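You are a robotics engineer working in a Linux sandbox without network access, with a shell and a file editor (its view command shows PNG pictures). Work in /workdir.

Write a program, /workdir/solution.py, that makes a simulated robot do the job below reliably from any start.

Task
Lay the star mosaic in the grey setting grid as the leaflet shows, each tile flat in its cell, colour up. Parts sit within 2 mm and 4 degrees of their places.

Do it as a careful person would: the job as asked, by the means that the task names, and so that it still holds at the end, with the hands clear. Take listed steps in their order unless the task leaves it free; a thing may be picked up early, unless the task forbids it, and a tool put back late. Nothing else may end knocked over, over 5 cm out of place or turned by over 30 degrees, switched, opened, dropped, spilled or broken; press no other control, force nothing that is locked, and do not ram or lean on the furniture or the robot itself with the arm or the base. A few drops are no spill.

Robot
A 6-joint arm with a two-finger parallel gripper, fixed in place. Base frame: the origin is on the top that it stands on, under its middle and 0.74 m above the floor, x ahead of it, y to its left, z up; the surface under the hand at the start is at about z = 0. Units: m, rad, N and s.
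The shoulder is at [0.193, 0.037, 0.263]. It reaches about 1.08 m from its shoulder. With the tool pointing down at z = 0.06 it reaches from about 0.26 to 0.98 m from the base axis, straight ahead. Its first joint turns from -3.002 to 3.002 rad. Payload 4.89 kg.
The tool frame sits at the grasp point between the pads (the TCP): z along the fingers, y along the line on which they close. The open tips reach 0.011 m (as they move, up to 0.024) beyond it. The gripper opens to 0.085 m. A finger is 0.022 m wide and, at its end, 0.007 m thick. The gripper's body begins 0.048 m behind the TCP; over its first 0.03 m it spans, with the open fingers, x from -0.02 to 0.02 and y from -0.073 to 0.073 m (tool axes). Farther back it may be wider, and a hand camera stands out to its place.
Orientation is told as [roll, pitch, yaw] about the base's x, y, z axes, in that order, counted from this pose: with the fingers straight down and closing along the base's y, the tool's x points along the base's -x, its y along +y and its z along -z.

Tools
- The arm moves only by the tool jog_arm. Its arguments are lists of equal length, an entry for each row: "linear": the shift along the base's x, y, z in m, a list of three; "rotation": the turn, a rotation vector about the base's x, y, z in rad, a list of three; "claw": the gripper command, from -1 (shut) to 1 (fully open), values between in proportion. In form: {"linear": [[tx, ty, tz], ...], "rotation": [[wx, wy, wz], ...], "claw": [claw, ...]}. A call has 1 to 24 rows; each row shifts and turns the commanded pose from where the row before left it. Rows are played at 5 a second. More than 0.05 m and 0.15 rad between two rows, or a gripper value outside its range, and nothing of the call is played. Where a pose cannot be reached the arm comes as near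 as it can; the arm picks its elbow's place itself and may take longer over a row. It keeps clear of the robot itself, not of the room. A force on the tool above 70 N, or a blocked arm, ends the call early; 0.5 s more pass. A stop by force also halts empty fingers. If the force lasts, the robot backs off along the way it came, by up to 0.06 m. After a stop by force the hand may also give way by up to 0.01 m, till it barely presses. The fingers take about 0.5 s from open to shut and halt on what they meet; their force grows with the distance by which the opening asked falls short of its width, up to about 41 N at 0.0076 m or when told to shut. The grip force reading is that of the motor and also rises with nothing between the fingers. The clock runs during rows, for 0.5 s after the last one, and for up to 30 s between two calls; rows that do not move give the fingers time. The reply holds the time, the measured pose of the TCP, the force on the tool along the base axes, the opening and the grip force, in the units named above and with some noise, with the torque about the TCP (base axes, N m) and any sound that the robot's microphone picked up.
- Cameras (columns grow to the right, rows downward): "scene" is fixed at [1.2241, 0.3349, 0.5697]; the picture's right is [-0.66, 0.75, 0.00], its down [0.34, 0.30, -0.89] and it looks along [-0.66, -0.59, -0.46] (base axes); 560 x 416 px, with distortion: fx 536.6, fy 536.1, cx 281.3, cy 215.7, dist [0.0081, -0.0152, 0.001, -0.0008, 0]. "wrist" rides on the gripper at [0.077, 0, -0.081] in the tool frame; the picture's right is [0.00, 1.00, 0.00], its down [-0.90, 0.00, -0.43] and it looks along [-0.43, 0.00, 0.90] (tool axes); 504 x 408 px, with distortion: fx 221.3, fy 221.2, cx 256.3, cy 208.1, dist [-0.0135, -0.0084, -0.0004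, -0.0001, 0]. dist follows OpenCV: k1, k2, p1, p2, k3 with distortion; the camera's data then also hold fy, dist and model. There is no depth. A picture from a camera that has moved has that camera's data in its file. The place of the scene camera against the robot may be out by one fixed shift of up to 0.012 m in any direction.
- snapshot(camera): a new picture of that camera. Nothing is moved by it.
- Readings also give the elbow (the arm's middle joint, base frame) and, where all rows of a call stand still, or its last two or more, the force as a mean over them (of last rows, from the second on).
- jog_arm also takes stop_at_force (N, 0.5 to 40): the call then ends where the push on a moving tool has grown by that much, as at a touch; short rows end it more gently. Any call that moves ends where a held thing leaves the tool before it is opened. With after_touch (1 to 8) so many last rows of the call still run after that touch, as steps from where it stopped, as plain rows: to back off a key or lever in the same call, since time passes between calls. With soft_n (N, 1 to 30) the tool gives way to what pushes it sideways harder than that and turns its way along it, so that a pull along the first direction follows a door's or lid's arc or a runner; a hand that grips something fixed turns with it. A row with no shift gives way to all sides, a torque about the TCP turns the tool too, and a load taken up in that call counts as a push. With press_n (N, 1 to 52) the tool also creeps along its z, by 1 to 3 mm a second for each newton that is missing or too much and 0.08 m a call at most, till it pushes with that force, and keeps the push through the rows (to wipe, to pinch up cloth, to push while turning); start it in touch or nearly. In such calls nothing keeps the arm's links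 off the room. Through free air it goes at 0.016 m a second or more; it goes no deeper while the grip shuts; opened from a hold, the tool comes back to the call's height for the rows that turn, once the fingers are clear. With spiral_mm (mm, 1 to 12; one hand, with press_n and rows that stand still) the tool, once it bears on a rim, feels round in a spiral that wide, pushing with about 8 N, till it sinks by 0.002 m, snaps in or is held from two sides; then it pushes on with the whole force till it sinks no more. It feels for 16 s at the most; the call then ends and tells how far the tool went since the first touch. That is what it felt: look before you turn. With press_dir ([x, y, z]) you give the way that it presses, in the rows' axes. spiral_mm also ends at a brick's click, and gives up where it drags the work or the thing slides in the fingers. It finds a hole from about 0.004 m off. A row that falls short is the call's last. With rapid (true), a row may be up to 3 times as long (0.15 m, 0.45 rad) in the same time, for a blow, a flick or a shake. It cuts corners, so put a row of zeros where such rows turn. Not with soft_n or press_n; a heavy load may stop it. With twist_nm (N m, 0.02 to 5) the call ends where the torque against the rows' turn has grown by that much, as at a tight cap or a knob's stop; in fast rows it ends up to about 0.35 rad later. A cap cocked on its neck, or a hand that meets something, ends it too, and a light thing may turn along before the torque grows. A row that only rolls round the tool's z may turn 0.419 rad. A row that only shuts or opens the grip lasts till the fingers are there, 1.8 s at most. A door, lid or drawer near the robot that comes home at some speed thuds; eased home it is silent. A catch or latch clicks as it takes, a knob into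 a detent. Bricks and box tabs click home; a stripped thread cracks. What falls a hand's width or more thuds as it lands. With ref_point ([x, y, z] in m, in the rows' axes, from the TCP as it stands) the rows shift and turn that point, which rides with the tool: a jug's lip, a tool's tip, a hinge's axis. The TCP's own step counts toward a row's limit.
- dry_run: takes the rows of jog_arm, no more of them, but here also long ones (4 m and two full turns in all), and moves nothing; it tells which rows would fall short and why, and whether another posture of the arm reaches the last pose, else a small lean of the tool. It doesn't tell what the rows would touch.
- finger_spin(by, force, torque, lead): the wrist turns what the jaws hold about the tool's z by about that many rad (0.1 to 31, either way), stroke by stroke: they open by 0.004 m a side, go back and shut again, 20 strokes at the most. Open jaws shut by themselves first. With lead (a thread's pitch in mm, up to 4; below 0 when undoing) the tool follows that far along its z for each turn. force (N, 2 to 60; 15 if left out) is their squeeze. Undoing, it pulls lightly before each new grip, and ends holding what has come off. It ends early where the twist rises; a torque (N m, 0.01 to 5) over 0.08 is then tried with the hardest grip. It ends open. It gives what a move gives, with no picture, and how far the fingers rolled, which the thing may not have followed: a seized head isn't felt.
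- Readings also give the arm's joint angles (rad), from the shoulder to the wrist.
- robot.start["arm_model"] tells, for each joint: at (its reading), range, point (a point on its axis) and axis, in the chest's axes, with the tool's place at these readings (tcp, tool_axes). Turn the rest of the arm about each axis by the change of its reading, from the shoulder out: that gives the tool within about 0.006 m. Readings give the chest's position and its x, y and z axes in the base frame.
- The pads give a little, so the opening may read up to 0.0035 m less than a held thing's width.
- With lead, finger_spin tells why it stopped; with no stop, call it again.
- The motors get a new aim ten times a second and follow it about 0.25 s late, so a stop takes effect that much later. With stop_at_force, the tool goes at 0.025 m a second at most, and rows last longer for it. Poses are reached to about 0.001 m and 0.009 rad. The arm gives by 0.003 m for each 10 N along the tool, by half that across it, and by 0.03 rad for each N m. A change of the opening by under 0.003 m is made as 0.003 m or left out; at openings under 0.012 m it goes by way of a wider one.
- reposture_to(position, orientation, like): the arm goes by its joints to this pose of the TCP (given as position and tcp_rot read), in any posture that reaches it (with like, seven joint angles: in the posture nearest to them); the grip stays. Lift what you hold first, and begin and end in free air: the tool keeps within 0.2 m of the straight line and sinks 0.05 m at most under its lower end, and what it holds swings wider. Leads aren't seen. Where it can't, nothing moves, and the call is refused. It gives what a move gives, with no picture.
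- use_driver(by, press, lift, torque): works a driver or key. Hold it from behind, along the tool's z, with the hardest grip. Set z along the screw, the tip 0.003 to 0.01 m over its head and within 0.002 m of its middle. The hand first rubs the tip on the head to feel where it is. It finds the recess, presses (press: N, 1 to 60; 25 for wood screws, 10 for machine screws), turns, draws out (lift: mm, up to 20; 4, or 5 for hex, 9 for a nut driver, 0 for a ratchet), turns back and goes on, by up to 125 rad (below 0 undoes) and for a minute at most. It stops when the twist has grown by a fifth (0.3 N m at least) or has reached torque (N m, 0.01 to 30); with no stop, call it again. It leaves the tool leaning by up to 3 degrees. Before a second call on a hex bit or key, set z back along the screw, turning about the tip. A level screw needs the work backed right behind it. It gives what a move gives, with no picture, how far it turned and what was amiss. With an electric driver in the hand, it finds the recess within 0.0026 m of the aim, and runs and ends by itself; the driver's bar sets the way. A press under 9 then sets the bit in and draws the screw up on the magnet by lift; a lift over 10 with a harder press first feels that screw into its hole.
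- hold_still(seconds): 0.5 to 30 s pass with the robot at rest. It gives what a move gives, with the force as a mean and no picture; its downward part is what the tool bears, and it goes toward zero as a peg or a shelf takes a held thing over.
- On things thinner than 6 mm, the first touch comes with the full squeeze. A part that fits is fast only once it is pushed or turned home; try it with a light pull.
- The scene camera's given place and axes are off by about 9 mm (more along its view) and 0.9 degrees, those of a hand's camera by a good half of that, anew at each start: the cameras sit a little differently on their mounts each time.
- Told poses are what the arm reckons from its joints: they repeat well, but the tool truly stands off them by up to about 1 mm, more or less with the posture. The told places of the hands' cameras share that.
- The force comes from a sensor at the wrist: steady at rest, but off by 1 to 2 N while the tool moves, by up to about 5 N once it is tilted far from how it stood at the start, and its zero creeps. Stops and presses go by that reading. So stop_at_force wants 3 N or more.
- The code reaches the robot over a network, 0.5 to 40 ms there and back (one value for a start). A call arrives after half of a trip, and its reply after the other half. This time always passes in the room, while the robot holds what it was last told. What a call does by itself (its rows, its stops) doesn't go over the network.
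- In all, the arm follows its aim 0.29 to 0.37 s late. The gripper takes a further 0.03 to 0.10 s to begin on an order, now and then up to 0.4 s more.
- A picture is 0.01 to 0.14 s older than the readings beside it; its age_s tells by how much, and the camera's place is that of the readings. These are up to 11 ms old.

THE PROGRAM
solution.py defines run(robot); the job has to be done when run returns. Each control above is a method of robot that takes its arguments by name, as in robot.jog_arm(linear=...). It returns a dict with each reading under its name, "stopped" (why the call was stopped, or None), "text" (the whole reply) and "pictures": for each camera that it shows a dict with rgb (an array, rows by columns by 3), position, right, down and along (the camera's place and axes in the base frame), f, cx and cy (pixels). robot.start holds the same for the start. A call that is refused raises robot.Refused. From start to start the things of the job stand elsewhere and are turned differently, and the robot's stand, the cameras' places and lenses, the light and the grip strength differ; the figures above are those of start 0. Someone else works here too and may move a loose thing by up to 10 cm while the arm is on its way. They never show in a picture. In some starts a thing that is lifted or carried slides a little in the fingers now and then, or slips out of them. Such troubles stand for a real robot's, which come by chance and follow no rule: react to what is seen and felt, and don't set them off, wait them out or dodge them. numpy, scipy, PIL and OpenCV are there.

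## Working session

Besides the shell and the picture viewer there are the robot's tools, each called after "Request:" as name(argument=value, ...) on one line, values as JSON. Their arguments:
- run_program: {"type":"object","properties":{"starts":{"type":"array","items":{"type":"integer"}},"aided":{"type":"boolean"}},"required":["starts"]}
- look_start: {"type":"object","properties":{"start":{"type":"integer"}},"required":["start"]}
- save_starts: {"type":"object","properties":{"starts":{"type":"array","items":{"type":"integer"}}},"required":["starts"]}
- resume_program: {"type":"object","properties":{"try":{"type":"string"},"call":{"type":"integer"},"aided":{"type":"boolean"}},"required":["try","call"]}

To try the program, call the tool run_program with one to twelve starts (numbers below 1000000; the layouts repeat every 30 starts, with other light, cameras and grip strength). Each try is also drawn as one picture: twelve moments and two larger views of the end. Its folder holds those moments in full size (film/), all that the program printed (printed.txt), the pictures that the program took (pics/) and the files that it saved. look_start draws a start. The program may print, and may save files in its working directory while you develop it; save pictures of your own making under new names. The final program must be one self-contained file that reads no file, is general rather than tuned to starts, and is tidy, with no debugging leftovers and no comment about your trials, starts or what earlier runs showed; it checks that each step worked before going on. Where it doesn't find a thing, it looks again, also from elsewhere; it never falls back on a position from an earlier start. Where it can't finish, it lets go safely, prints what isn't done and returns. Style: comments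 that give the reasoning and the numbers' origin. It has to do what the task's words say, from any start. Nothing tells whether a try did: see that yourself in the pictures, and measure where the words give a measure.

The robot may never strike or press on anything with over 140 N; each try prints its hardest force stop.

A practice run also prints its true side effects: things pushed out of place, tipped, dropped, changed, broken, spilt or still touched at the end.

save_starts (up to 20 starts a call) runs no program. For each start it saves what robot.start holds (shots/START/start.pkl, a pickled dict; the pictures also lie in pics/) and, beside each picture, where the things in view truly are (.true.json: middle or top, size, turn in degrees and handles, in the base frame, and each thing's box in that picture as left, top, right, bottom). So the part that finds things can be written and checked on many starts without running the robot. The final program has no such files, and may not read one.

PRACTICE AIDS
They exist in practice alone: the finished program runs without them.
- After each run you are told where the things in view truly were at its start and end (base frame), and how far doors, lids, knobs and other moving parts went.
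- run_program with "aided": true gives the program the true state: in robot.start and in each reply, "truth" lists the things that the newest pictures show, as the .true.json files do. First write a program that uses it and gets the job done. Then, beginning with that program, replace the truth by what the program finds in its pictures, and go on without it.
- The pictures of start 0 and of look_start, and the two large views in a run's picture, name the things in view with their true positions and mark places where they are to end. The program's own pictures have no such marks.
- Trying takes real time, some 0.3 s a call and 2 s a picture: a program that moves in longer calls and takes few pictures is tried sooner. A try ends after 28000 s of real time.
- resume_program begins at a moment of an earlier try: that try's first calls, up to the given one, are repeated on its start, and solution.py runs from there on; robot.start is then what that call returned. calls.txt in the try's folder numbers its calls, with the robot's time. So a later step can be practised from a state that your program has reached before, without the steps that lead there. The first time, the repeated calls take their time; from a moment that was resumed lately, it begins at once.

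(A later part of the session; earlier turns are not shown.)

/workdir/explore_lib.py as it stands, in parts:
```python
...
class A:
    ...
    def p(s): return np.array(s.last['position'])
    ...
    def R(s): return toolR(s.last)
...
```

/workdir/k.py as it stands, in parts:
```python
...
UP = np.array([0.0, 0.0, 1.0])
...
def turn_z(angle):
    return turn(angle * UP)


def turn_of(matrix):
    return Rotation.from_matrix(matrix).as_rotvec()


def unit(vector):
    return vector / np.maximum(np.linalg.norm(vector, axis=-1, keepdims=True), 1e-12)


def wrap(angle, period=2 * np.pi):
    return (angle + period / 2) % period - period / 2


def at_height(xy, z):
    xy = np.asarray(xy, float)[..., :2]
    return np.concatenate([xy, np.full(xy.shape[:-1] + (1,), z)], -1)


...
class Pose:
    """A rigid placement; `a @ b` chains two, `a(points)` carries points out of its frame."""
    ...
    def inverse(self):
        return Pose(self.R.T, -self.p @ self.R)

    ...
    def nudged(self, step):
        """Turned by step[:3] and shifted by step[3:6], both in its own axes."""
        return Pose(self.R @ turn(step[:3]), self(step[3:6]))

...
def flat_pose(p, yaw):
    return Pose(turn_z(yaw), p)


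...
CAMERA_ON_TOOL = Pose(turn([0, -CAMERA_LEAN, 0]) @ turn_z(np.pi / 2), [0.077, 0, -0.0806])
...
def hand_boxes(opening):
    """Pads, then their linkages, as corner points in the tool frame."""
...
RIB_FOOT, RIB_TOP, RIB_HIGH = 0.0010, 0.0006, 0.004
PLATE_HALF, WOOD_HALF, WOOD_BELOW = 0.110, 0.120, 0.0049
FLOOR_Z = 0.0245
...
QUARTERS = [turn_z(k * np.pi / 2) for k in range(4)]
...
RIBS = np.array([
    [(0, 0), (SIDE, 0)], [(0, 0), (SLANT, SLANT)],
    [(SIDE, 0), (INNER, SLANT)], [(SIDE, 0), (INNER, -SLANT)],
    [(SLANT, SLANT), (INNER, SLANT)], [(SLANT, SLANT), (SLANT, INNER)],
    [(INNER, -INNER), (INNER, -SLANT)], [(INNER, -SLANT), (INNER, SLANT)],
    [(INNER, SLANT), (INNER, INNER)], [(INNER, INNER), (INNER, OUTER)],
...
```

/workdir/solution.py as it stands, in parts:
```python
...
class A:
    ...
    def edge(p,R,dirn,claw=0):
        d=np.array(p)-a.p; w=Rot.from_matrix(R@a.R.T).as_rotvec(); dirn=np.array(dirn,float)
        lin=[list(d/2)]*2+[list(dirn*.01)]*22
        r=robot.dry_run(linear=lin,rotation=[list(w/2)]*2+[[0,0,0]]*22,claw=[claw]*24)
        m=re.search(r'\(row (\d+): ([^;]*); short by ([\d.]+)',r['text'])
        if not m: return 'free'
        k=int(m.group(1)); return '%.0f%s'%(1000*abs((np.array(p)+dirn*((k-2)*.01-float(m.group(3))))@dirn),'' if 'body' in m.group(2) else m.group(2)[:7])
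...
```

View /workdir/v/a.png

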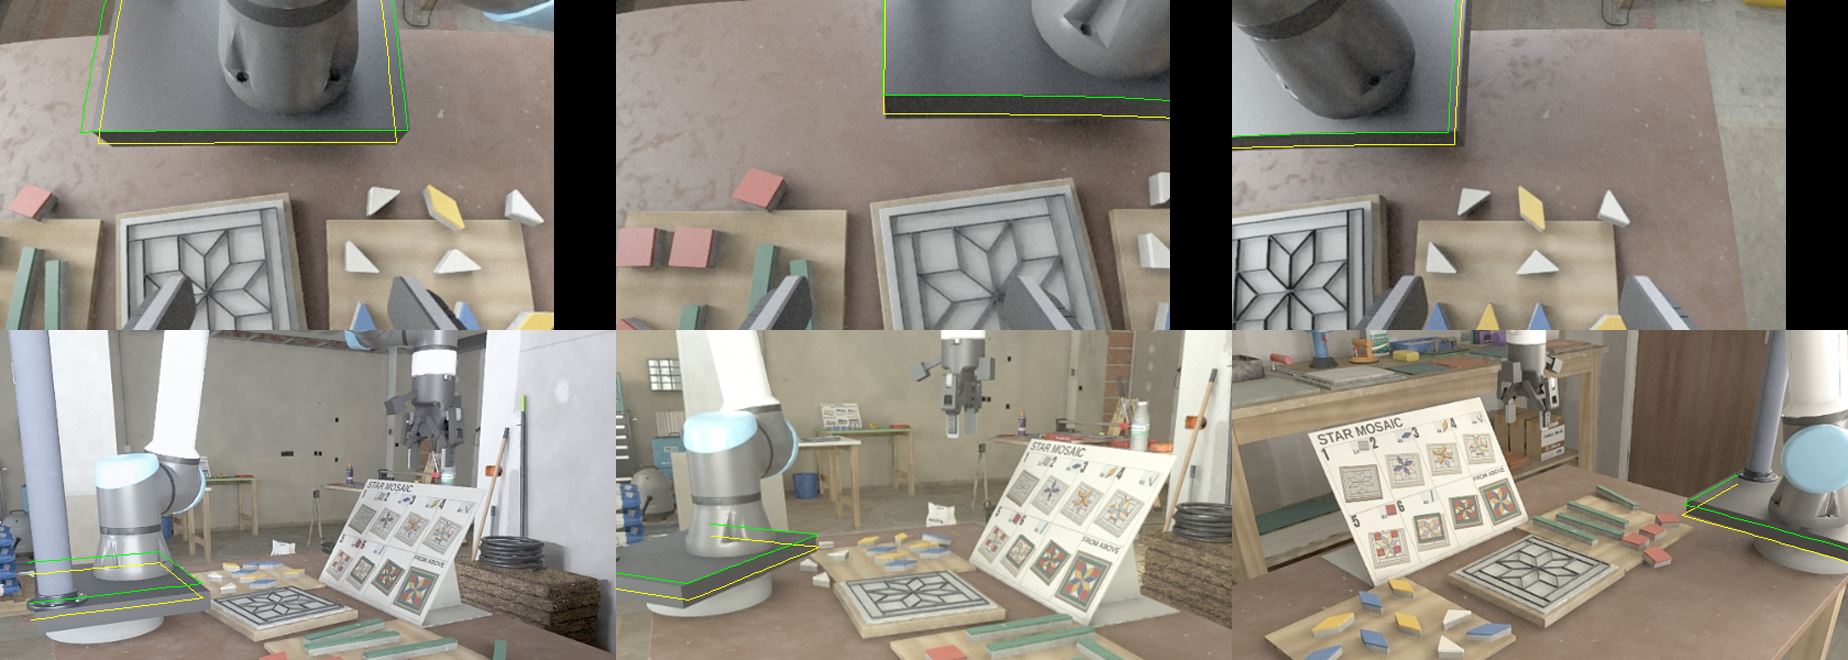

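```bash
cd /workdir
cat > parts/30_view.py <<'E'


# ---------------------------------------------------------------- pictures
class View:
    """One wrist picture, with the tool's pose and the fingers' opening when it was taken."""

    def __init__(self, picture, opening, mount):
        self.rgb = np.asarray(picture["rgb"], np.float32)
        self.size = np.array(self.rgb.shape[1::-1])
        self.focal = np.array([picture["f"], picture.get("fy", picture["f"])])
        self.centre = np.array([picture["cx"], picture["cy"]])
        self.dist = np.array(picture.get("dist", np.zeros(5)), float)
        axes = np.column_stack([picture["right"], picture["down"], picture["along"]])
        self.told = Pose(Rotation.from_matrix(axes).as_matrix(), picture["position"])
        self.tool = self.told @ CAMERA_ON_TOOL.inverse()
        self.opening = opening
        self.set_mount(mount)

    def set_mount(self, mount):
        """`mount` is the camera's small turn and shift from where it is told to be."""
        self.camera = self.told.nudged(mount)
        self.hand = self.outline([self.tool(part) for part in hand_boxes(self.opening)])

    def project(self, points, camera=None):
        camera = camera or self.camera
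        local = (points - camera.p) @ camera.R
        depth = np.maximum(local[..., 2], 1e-3)
        # Far outside the picture the distortion polynomial would fold points back into it.
        x, y = np.clip(local[..., 0] / depth, -50, 50), np.clip(local[..., 1] / depth, -50, 50)
        r2 = np.minimum(x * x + y * y, 3.0)
        k1, k2, p1, p2, k3 = self.dist
        radial = 1 + r2 * (k1 + r2 * (k2 + r2 * k3))
        return np.stack([x * radial + 2 * p1 * x * y + p2 * (r2 + 2 * x * x),
                         y * radial + 2 * p2 * x * y + p1 * (r2 + 2 * y * y)],
                        -1) * self.focal + self.centre

    def on_level(self, pixels, z):
        """Where the rays through these pixels meet the level z."""
        ideal = (np.asarray(pixels, float).reshape(-1, 1, 2) - self.centre) / self.focal
        rays = at_height(cv2.undistortPoints(ideal, np.eye(3), self.dist)[:, 0], 1.0)
        rays = rays @ self.camera.R.T
        return self.camera.p + rays * (z - self.camera.p[2]) / np.minimum(rays[:, 2:], -0.05)

    def outline(self, solids, margin=0):
        """The mask of the pixels that these convex solids cover."""
        mask = np.zeros(self.rgb.shape[:2], np.uint8)
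        for solid in solids:
            if ((solid - self.camera.p) @ self.camera.R[:, 2]).min() > 0.01:
                hull = cv2.convexHull(np.int32(self.project(solid) * 8))
                cv2.fillConvexPoly(mask, hull, 1, shift=3)
        return grown(mask, margin)

    def shows(self, pixels, hidden, border=3):
        inside = np.all((pixels > border) & (pixels < self.size - 1 - border), -1)
        index = np.where(inside[..., None], np.rint(pixels), 0).astype(int)
        return inside & (hidden[index[..., 1], index[..., 0]] == 0)

    def profiles(self, image, pixels, normals, steps):
        """The image across edges: a row for each pixel, averaged over 3 px along the edge."""
        along = normals[:, ::-1] * [-1, 1]
        centre = pixels[:, None] + steps[None, :, None] * normals[:, None]
        rows = [np.float32(centre + shift * along[:, None]) for shift in (-1, 0, 1)]
        return sum(cv2.remap(image, row[..., 0], row[..., 1], cv2.INTER_CUBIC,
                             borderMode=cv2.BORDER_REPLICATE) for row in rows) / 3

    def across(self, points, outward, along):
        """Unit normals in the picture of edges through `points`, turned to the outer side."""
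        pixels = self.project(points)
        tangent = unit(self.project(points + 1e-3 * along) - pixels)
        normals = tangent[:, ::-1] * [-1, 1]
        side = ((self.project(points + 1e-3 * outward) - pixels) * normals).sum(1)
        return normals * np.where(side < 0, -1, 1)[:, None]

    def from_above(self, centre, half, step, z):
        """The picture laid flat on the level z (rows go along y), and where it is valid."""
        ticks = np.arange(-half, half + step / 2, step)
        world = at_height(np.stack(np.meshgrid(ticks + centre[0], ticks + centre[1]), -1), z)
        pixels = np.float32(self.project(world))
        flat = cv2.remap(self.rgb, pixels[..., 0], pixels[..., 1], cv2.INTER_LINEAR)
        return flat, self.shows(pixels, grown(self.hand, 4)), world


def grown(mask, margin):
    if margin == 0:
        return mask
    return cv2.dilate(mask, cv2.getStructuringElement(cv2.MORPH_ELLIPSE, (2 * margin + 1,) * 2))


PROFILE_STEP = 0.25


def profile_steps(reach):
    return np.arange(-reach - 0.75, reach + 0.76, PROFILE_STEP)


def peak_places(slopes, steps, index):
    """Sub-sample places of the peaks `index` in rows of slopes, and whether they are peaks."""
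    rows = np.arange(len(slopes))
    index = np.clip(index, 1, slopes.shape[1] - 2)
    before, peak, after = (slopes[rows, index + k] for k in (-1, 0, 1))
    shift = 0.5 * (before - after) / np.minimum(before - 2 * peak + after, -1e-6)
    return (steps[2:-2][index] + PROFILE_STEP * np.clip(shift, -1, 1), peak,
            (peak >= before) & (peak >= after))
E
cat > parts/40_grid.py <<'E'


# ---------------------------------------------------------------- finding the grid
RIB_EDGE, PLATE_EDGE, WOOD_EDGE = 0, 1, 2


def grid_edges():
    """Sample points on the grid's edges: foot, crest, outward direction and sort of edge.
    A rib shows as a dark band, bounded on each side by its foot or its crest."""
    rows = []
    for start, end in at_height(RIBS, 0.0):
        for outward in np.outer((1, -1), np.cross(unit(end - start), UP)):
            for share in np.linspace(0.22, 0.78, max(2, int(np.linalg.norm(end - start) / 0.008))):
                point = start + share * (end - start)
                rows.append((point + RIB_FOOT * outward,
                             point + RIB_TOP * outward + RIB_HIGH * UP, outward, RIB_EDGE))
    for sort, half, z in ((PLATE_EDGE, PLATE_HALF, 0.0), (WOOD_EDGE, WOOD_HALF, -WOOD_BELOW)):
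        for y in np.linspace(-0.93, 0.93, 24) * half:
            rows.append(((half, y, z), (half, y, z), (1, 0, 0), sort))
    feet, crests, outwards, sorts = (np.array(column, float) for column in zip(*rows))
    return [np.vstack([part @ quarter.T for quarter in QUARTERS])
            for part in (feet, crests, outwards)] + [np.tile(sorts, 4)]


GRID_EDGES = grid_edges()


def grid_matches(view, grid, hidden, reach):
    """Seek each edge point within `reach` px of where the grid's pose puts it.
    Returns (model points, pixels found, normals) and the number of points sought."""
    feet, crests, outwards, sorts = GRID_EDGES
    world, outward = grid(feet), outwards @ grid.R.T
    normals = view.across(world, outward, np.cross(outward, UP))
    by_crest = ((view.project(grid(crests)) - view.project(world)) * normals).sum(1) > 0
    points = np.where(by_crest[:, None], crests, feet)
    pixels = view.project(grid(points))
    sight = view.camera.p - world
    # The plate's and the wood's edges are sharp only where their side walls face away.
    sought = (view.shows(pixels, hidden) & (unit(sight)[:, 2] > 0.45)
              & ((sorts == RIB_EDGE) | ((sight * outward).sum(1) < -0.01)))
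    points, pixels, normals, sorts = (a[sought] for a in (points, pixels, normals, sorts))
    if len(points) == 0:
        return (points, pixels, normals), 0
    steps = profile_steps(reach)
    rgb = view.profiles(view.rgb, pixels, normals, steps)
    # Outward, the floor is lighter than a rib, wood less blue than the plate, and the table
    # less yellow than the wood, in shadow and in glare alike.
    weights = np.array([(1 / 3, 1 / 3, 1 / 3), (0.5, 0, -1), (0, -1, 0.5)])[sorts.astype(int)]
    rising = (rgb * weights[:, None]).sum(2)
    slopes = rising[:, 4:] - rising[:, :-4]
    place, height, is_peak = peak_places(slopes, steps, slopes.argmax(1))
    found = is_peak & (height > 4)
    return (points[found], (pixels + place[:, None] * normals)[found], normals[found]), len(points)


def misfits(view, matches, pose, camera=None):
    points, pixels, normals = matches
    return ((view.project(pose(points), camera) - pixels) * normals).sum(1)


def refine_grid(view, grid, hidden, reaches, spread):
    """The grid's yaw, x, y and z from one view, held to `grid` within about `spread`.
    Also returns the share and the number of the edge points that then fit."""
    prior, step = grid, np.zeros(4)
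    scale = np.array([spread / PLATE_HALF, spread, spread, min(spread, 0.002)])
    hidden = grown(hidden, 3)
    for reach in reaches:
        matches, sought = grid_matches(view, grid, hidden, reach)
        if len(matches[0]) < 12:
            return prior, 0.0, 0

        def residuals(x):
            pose = prior.nudged(np.r_[0, 0, x * scale])
            return np.r_[misfits(view, matches, pose) / max(0.3, reach / 4), x]

        fit = least_squares(residuals, step, loss="cauchy")
        step = fit.x
        grid = prior.nudged(np.r_[0, 0, step * scale])
    fitting = int((np.abs(misfits(view, matches, grid)) < 0.7).sum())
    return grid, fitting / sought, fitting


def grid_drawing(laid, yaw, step):
    """The grid as seen from above with the tiles `laid` in it, in rough colours."""
    fine = step / 3
    half = 3 * int(0.124 / step) + 1
    image = np.full((2 * half + 1, 2 * half + 1, 3), (85, 62, 52), np.float32)

    def spots(points):
        return np.int32(((at_height(points, 0) @ turn_z(yaw).T)[:, :2] / fine + half) * 8)

    for size, rgb in ((WOOD_HALF, (135, 110, 75)), (PLATE_HALF, (150, 150, 140))):
        square = size * np.array([(1, 1), (-1, 1), (-1, -1), (1, -1)])
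        cv2.fillConvexPoly(image, spots(square), rgb, shift=3)
    for kind, index in laid:
        cv2.fillConvexPoly(image, spots(kind.cells[index](kind.corners)), kind.rgb.tolist(),
                           shift=3)
    ribs = [spots(at_height(rib, 0) @ quarter.T) for quarter in QUARTERS for rib in RIBS]
    cv2.polylines(image, ribs, False, (45, 45, 45), max(1, round(0.003 / fine)), shift=3)
    return cv2.resize(image, None, fx=1 / 3, fy=1 / 3, interpolation=cv2.INTER_AREA)


def detail(image, valid=None):
    """What is left of a picture without its slow shading, on a ratio scale."""
    image = np.log(np.maximum(image, 0) + 20)
    weight = np.ones(image.shape[:2], np.float32) if valid is None else np.float32(valid)
    weight = weight[..., None]
    level = cv2.GaussianBlur(image * weight, (0, 0), 3) / (
        cv2.GaussianBlur(weight, (0, 0), 3)[..., None] + 1e-6)
    return cv2.GaussianBlur((image - level) * weight, (0, 0), 0.7)


def search_grid(view, laid, yaws):
    """Slide a drawing of the grid over the flattened picture. Returns its pose, or None."""
    step = 0.0025
    below = view.on_level([view.centre], FLOOR_Z)[0]
    flat, valid, world = view.from_above(below, 0.6, step, FLOOR_Z + RIB_HIGH / 2)
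    flat = detail(flat, valid)
    best = (0.0,)
    for yaw in yaws:
        drawing = detail(grid_drawing(laid, yaw, step))
        # A floor under the picture's energy keeps blank regions from scoring.
        energy = cv2.matchTemplate((flat ** 2).sum(2), np.ones(drawing.shape[:2], np.float32),
                                   cv2.TM_CCORR)
        own = (drawing ** 2).sum()
        scores = cv2.matchTemplate(flat, drawing, cv2.TM_CCORR) / np.sqrt(
            own * np.maximum(energy, 0.05 * own))
        row, column = np.unravel_index(scores.argmax(), scores.shape)
        half = drawing.shape[0] // 2
        best = max(best, (scores[row, column], yaw, *world[row + half, column + half, :2]))
    if best[0] < 0.3:
        return None
    return flat_pose([best[2], best[3], FLOOR_Z], best[1])


def calibrate(views, grid, mount):
    """The camera's mount and the grid's pose that fit all these views of the empty grid.
    Also returns the share of the edge points that fit."""
    x = np.r_[mount, np.zeros(6)]
    # Priors: the stated errors of the mount; the grid is level and at its height to a hair.
    scale = np.array([0.015] * 3 + [0.007] * 3 + [0.002, 0.002, 1, 1, 1, 0.002])
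    matches = []
    for view in views:
        view.set_mount(mount)
        own, share, _ = refine_grid(view, grid, grown(view.hand, 8), (10, 7, 4, 2.5), 0.02)
        matches.append(grid_matches(view, own, grown(view.hand, 12), 2.5 if share > 0.3 else 8)[0])
    for reach in (4, 2.5, 1.5, 1.5):
        def residuals(x):
            pose = grid.nudged(x[6:])
            return np.concatenate([misfits(view, own, pose, view.told.nudged(x[:6]))
                                   / max(0.3, reach / 4) for view, own in zip(views, matches)]
                                  + [3 * x / scale])

        x = least_squares(residuals, x, loss="soft_l1", x_scale=1e-3).x
        for view in views:
            view.set_mount(x[:6])
        found = [grid_matches(view, grid.nudged(x[6:]), grown(view.hand, 4), reach)
                 for view in views]
        matches = [own for own, _ in found]
    grid = grid.nudged(x[6:])
    fitting = sum((np.abs(misfits(view, own, grid)) < 0.7).sum()
                  for view, own in zip(views, matches))
    return x[:6], grid, fitting / max(1, sum(sought for _, sought in found))
E
cat > build.sh <<'E'
cd /workdir; cat parts/[0-9]*.py > lib.py
E
sh build.sh; python3 - <<'E'
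from lib import *
import pickle,json,time
np.set_printoptions(precision=4,suppress=True,linewidth=150)
for s in range(30):
    d=pickle.load(open(f'shots/{s}/start.pkl','rb')); T=json.load(open(f'shots/{s}/pics/000_scene.true.json'))['things'][0]
    v=View(d['pictures']['wrist'],.085,np.zeros(6)); t=time.time()
    g=search_grid(v,[],np.radians(np.arange(0,90,3)))
    if g is None: print(s,'none',v.project(np.array(T['centre'])).round()); continue
    g2,sh,n=refine_grid(v,g,grown(v.hand,8),(4,2.5,1.5),.01)
    print(s,((g2.p-T['centre'])[:2]*1000).round(1),round(np.degrees(wrap(turn_of(g2.R)[2]-np.radians(T['yaw']),np.pi/2)),1),round(sh,2),n,round(time.time()-t,1),end=' | ')
L=pickle.load(open('runs/004_start0/log.pkl','rb'))[:32]
for idx in ([1,3,7,13,17,21,23],[1,5,9,13,17],[3,9,11,15,19,25,27],[1,3,13,17]):
    V=[View(L[i]['pictures']['wrist'],.085,np.zeros(6)) for i in idx]; t=time.time()
    g=search_grid(V[0],[],np.radians(np.arange(0,90,3))); m,g,sh=calibrate(V,g,np.zeros(6)); print(m,g.p,turn_of(g.R),sh,time.time()-t)
E
```

```text
0 [-1.2 -2.7] -0.2 0.96 385 2.7 | 1 [0.6 0.7] 0.8 1.0 712 2.5 | 2 [-3.1  1.8] -0.2 0.99 696 2.4 | 3 [-1.7 -4.1] -0.4 0.91 254 2.4 | 4 [-3.9  4.6] 0.2 0.92 501 2.5 | 5 [-0.8  2.6] 0.5 0.97 384 2.5 | 6 [-1.2  3.2] -0.2 0.98 722 2.5 | 7 [-2.  -0.9] -1.2 0.91 538 2.4 | 8 [4.6 1.7] -0.4 0.95 645 2.5 | 9 [-0.2 -1.5] -0.6 0.97 396 2.5 | 10 [-1.7  1.1] -0.9 0.94 519 2.5 | 11 none [-59. 160.]
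12 [6.  2.2] -0.2 0.98 527 2.5 | 13 [-0.2  4.8] 0.4 0.93 604 2.5 | 14 none [335. 278.]
15 [6.5 2.8] 0.7 1.0 572 2.5 | 16 [-1.9 -1.4] 0.4 0.97 312 2.5 | 17 [2.3 3.3] 0.4 0.97 577 2.5 | 18 [ 0.4 -3.5] -0.9 0.95 655 2.5 | 19 [ 3.1 -4.6] 0.0 0.99 160 2.5 | 20 [-1.7  1.1] -0.4 0.96 536 2.5 | 21 [0.2 5.2] -0.4 0.89 401 2.5 | 22 [1.1 7.1] 0.1 0.85 627 2.5 | 23 [ 0.2 -1.1] -0.6 0.98 673 2.5 | 24 [-4.4  2.4] -0.7 0.9 514 2.5 | 25 [ 3.8 -6.2] 0.2 0.92 438 2.5 | 26 [-4.3  5.5] 0.4 0.83 177 2.4 | 27 [0.6 3.9] 0.7 0.93 466 2.5 | 28 [ 1.7 -1.3] -0.1 0.94 430 2.4 | 29 [-4.   2.1] 0.1 0.96 376 2.6 | [-0.0074 -0.0006 -0.0081  0.0029 -0.004   0.0044] [ 0.483  -0.3374  0.0234] [0.0008 0.0017 0.0243] 0.9307137874912811 3.577850818634033
[-0.0063 -0.0022 -0.006   0.0032 -0.0032  0.0033] [ 0.483  -0.3374  0.0246] [0.0013 0.001  0.0218] 0.9570435881238155 3.2428698539733887
[-0.0057 -0.001  -0.0087  0.0028 -0.0038  0.0049] [ 0.4829 -0.3375  0.0229] [0.0015 0.0022 0.025 ] 0.9490926231440019 3.7504312992095947
[-0.0071  0.0003 -0.011   0.0027 -0.0034  0.0034] [ 0.483  -0.3374  0.0245] [0.0012 0.0019 0.0274] 0.9516757599376462 3.171421527862549
```

```bash
cd /workdir && ls && cat build.sh && wc -l parts/* && cat parts/10_geometry.py parts/20_kinematics.py
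```

```text
build.sh
explore_lib.py
gfit.py
gfit2.py
gfit3.py
k.py
lib.py
mont.py
parts
pics
runs
shots
solution.py
start0
v
cd /workdir; cat parts/[0-9]*.py > lib.py
  170 parts/10_geometry.py
   64 parts/20_kinematics.py
  103 parts/30_view.py
  163 parts/40_grid.py
  500 total
"""Lay the star mosaic: 24 tiles into the setting grid, in the leaflet's order.

The ribs of the grid are only 4 mm high and the tiles stand 3 mm apart, so no finger fits
between two of them. Each tile is therefore pinched by its top few millimetres, measured in
the hand against the grid in one picture, lowered until the fingers are just over its
neighbours, and let go into its cell. All measuring is done with the wrist camera, whose
mount is first calibrated on the grid. Units: m, rad, N.
"""
import cv2
import numpy as np
from scipy.ndimage import map_coordinates
from scipy.optimize import least_squares
from scipy.spatial.transform import Rotation

UP = np.array([0.0, 0.0, 1.0])


def turn(vector):
    return Rotation.from_rotvec(vector).as_matrix()


def turn_z(angle):
    return turn(angle * UP)


def turn_of(matrix):
    return Rotation.from_matrix(matrix).as_rotvec()


def unit(vector):
    return vector / np.maximum(np.linalg.norm(vector, axis=-1, keepdims=True), 1e-12)


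def wrap(angle, period=2 * np.pi):
    return (angle + period / 2) % period - period / 2


def at_height(xy, z):
    xy = np.asarray(xy, float)[..., :2]
    return np.concatenate([xy, np.full(xy.shape[:-1] + (1,), z)], -1)


def box(xs, ys, zs):
    return np.array([[x, y, z] for x in xs for y in ys for z in zs], float)


class Pose:
    """A rigid placement; `a @ b` chains two, `a(points)` carries points out of its frame."""

    def __init__(self, R, p):
        self.R, self.p = R, np.array(p, float)

    def __matmul__(self, other):
        return Pose(self.R @ other.R, self(other.p))

    def __call__(self, points):
        return np.asarray(points) @ self.R.T + self.p

    def inverse(self):
        return Pose(self.R.T, -self.p @ self.R)

    def shifted(self, shift):
        return Pose(self.R, self.p + shift)

    def nudged(self, step):
        """Turned by step[:3] and shifted by step[3:6], both in its own axes."""
        return Pose(self.R @ turn(step[:3]), self(step[3:6]))

    @property
    def tilt(self):
        """The angle between its z axis and the vertical line."""
        return np.arccos(min(1.0, abs(self.R[2, 2])))


def flat_pose(p, yaw):
    return Pose(turn_z(yaw), p)


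# ---------------------------------------------------------------- the hand (maker's figures)
TOOL_DOWN = np.diag([-1.0, 1.0, -1.0])
MAX_OPENING = 0.085
PAD_HALF, PAD_THICK, PAD_LONG = 0.011, 0.007, 0.0375
CAMERA_LEAN = np.arcsin(0.43)
CAMERA_ON_TOOL = Pose(turn([0, -CAMERA_LEAN, 0]) @ turn_z(np.pi / 2), [0.077, 0, -0.0806])


def tip_reach(opening):
    """How far the finger tips stand beyond the TCP. They swing on 57 mm links, which gives
    the stated 11 mm when fully open and 24 mm at the most, near 12 mm of opening."""
    link = 0.05715
    return 0.0243 - link + np.sqrt(link ** 2 - (opening / 2 - 0.006) ** 2)


def hand_boxes(opening):
    """Pads, then their linkages, as corner points in the tool frame."""
    tip, half = tip_reach(opening), opening / 2
    pads = [box((-PAD_HALF, PAD_HALF), (s * half, s * (half + PAD_THICK)), (tip - PAD_LONG, tip))
            for s in (1, -1)]
    links = [np.vstack([
        box((-0.014, 0.014), (s * (half + 0.003), s * (half + 0.015)), (tip - 0.022,)),
        box((-0.02, 0.02), (s * half, s * (half + 0.031)), (tip - 0.042,)),
        box((-0.02, 0.02), (s * 0.005, s * 0.073), (-0.075,))]) for s in (1, -1)]
    return pads + links


# ---------------------------------------------------------------- the grid and the tiles
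# The grid's frame lies in the middle of its floor. The star is made of 45 degree rhombi of
# side 46 mm; that fixes every cell but the 21 mm wide border. The tiles are 3 mm smaller
# than their cells. Ribs, plate and wooden base were measured with the camera and by touch.
SIDE = 0.046
SLANT = SIDE / np.sqrt(2)
INNER = SIDE + SLANT
OUTER = INNER + 0.021
RIB_FOOT, RIB_TOP, RIB_HIGH = 0.0010, 0.0006, 0.004
PLATE_HALF, WOOD_HALF, WOOD_BELOW = 0.110, 0.120, 0.0049
FLOOR_Z = 0.0245
TILE_THICK, GLAZE_THICK, BOARD_THICK = 0.016, 0.003, 0.009
JOINT = 0.003
QUARTERS = [turn_z(k * np.pi / 2) for k in range(4)]

# One quarter of the ribs; the other three are the same, turned.
RIBS = np.array([
    [(0, 0), (SIDE, 0)], [(0, 0), (SLANT, SLANT)],
    [(SIDE, 0), (INNER, SLANT)], [(SIDE, 0), (INNER, -SLANT)],
    [(SLANT, SLANT), (INNER, SLANT)], [(SLANT, SLANT), (SLANT, INNER)],
    [(INNER, -INNER), (INNER, -SLANT)], [(INNER, -SLANT), (INNER, SLANT)],
    [(INNER, SLANT), (INNER, INNER)], [(INNER, INNER), (INNER, OUTER)],
    [(OUTER, -INNER), (OUTER, -SLANT)], [(OUTER, -SLANT), (OUTER, SLANT)],
    [(OUTER, SLANT), (OUTER, INNER)]])


class Kind:
    """One sort of tile. Its frame lies in the coloured face, z out of it, at the point that
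    is gripped, with y along the line on which the fingers close."""

    def __init__(self, name, rgb, cell, closing, symmetry, grips):
        self.name, self.rgb = name, np.array(rgb, float)
        corners = at_height(cell, 0.0)
        normals = np.cross(unit(np.roll(corners, -1, 0) - corners), UP)
        before = np.roll(normals, 1, 0)
        corners -= JOINT / 2 * (normals + before) / (1 + (normals * before).sum(1))[:, None]
        corners = corners @ turn_z(closing - np.pi / 2)
        middle = (corners.max(0) + corners.min(0)) / 2
        self.corners = corners - middle
        first = flat_pose(turn_z(closing - np.pi / 2) @ middle + TILE_THICK * UP,
                          closing - np.pi / 2)
        self.cells = [Pose(quarter, np.zeros(3)) @ first for quarter in QUARTERS]
        self.symmetry = symmetry
        self.grips = grips
        self.width = np.ptp(self.corners[:, 1])
        self.radius = np.linalg.norm(self.corners, axis=1).max()
        self.area = cv2.contourArea(np.float32(self.corners[:, :2] * 1000)) / 1e6
        self.solid = np.vstack([self.corners, self.corners - TILE_THICK * UP])


# The leaflet's steps 2 to 6, each with its cell in the first quarter (corners anticlockwise).
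# In its view from above, blue lies anticlockwise of each axis and yellow clockwise of it.
KINDS = [
    Kind("blue diamond", (55, 80, 125), [(0, 0), (SIDE, 0), (INNER, SLANT), (SLANT, SLANT)],
         np.pi / 2, 2, [0, 45, 180, 225]),
    Kind("yellow diamond", (195, 145, 45), [(0, 0), (SLANT, SLANT), (SLANT, INNER), (0, SIDE)],
         3 * np.pi / 4, 2, [0, 45, 180, 225]),
    Kind("white triangle", (200, 190, 165), [(SIDE, 0), (INNER, -SLANT), (INNER, SLANT)],
         0.0, 1, [0, 180]),
    Kind("red square", (150, 55, 45),
         [(SLANT, SLANT), (INNER, SLANT), (INNER, INNER), (SLANT, INNER)],
         0.0, 4, [0, 90, 180, 270]),
    Kind("green bar", (60, 100, 70),
         [(INNER, -INNER), (OUTER, -INNER), (OUTER, OUTER), (INNER, OUTER)], 0.0, 2, [0, 180]),
]


# ---------------------------------------------------------------- kinematics
OUTWARD, INWARD = 1, -1     # the hand stands beyond the wrist, or is folded in before it


class Kinematics:
    """The arm's joints in closed form, with the link lengths taken from its own model."""

    def __init__(self, start):
        model = start["arm_model"]
        axes = np.array(model["axis"], float)
        self.used = np.flatnonzero(np.linalg.norm(axes, axis=1) > 0.5)
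        self.count = len(axes)
        points, axes = np.array(model["point"])[self.used], axes[self.used]
        self.low, self.high = np.array(model["range"])[self.used].T
        self.shoulder = points[0] + start["chest position"]
        self.upper, self.fore = (np.linalg.norm(np.cross(points[k + 1] - points[k], axes[1]))
                                 for k in (1, 2))
        self.aside = (points[4] - points[0]) @ axes[1]
        self.wrist = abs((points[5] - points[4]) @ axes[4])
        self.hand = (model["tcp"] - points[4]) @ axes[5]

    def solve(self, pose, posture):
        """Joint angles (elbow up) and the places of the elbow and of the three wrist joints,
        or None where the links cannot meet."""
        x, z = pose.R[:, 0], pose.R[:, 2]
        last = pose.p - self.hand * z
        dx, dy, _ = last - self.shoulder
        radius = np.hypot(dx, dy)
        if radius <= self.aside:
            return None
        swing = np.arctan2(dy, dx) - np.arcsin(self.aside / radius)
        ahead = np.array([np.cos(swing), np.sin(swing), 0.0])
        side = np.array([-ahead[1], ahead[0], 0.0])
        axis = posture * unit(np.cross(side, z))
        middle = last + self.wrist * axis
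        first = middle - self.aside * side
        out, up = (first - self.shoulder) @ ahead, first[2] - self.shoulder[2]
        cosine = (out ** 2 + up ** 2 - self.upper ** 2 - self.fore ** 2) / (
            2 * self.upper * self.fore)
        if abs(cosine) >= 1:
            return None
        bend = np.arccos(cosine)
        lift = np.arctan2(out, up) - np.arctan2(self.fore * np.sin(bend),
                                                self.upper + self.fore * cosine)
        centre = (self.low[3] + self.high[3]) / 2
        pitch = centre + wrap(lift + bend - np.arctan2(axis[2], -axis @ ahead) - centre)
        roll = np.arctan2(np.cross(axis, x) @ z, axis @ x)
        joints = np.array([swing, lift, bend, pitch, posture * np.arccos(side @ z), roll])
        elbow = self.shoulder + self.upper * (np.sin(lift) * ahead + np.cos(lift) * UP)
        return joints, np.array([elbow, first, middle, last])

    def allows(self, joints):
        """Inside the ranges with a margin. The elbow stays 0.15 rad from straight, and short
        of 2.75 rad, just past which the wrist meets the shoulder."""
        return (np.all(joints > self.low + 0.08) and np.all(joints < self.high - 0.08)
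                and 0.15 < joints[2] < 2.75 and abs(joints[5]) < 2.9
                and 0.45 < abs(joints[4]) < np.pi - 0.45)

    def as_read(self, joints):
        reading = np.zeros(self.count)
        reading[self.used] = joints
        return reading.tolist()
```

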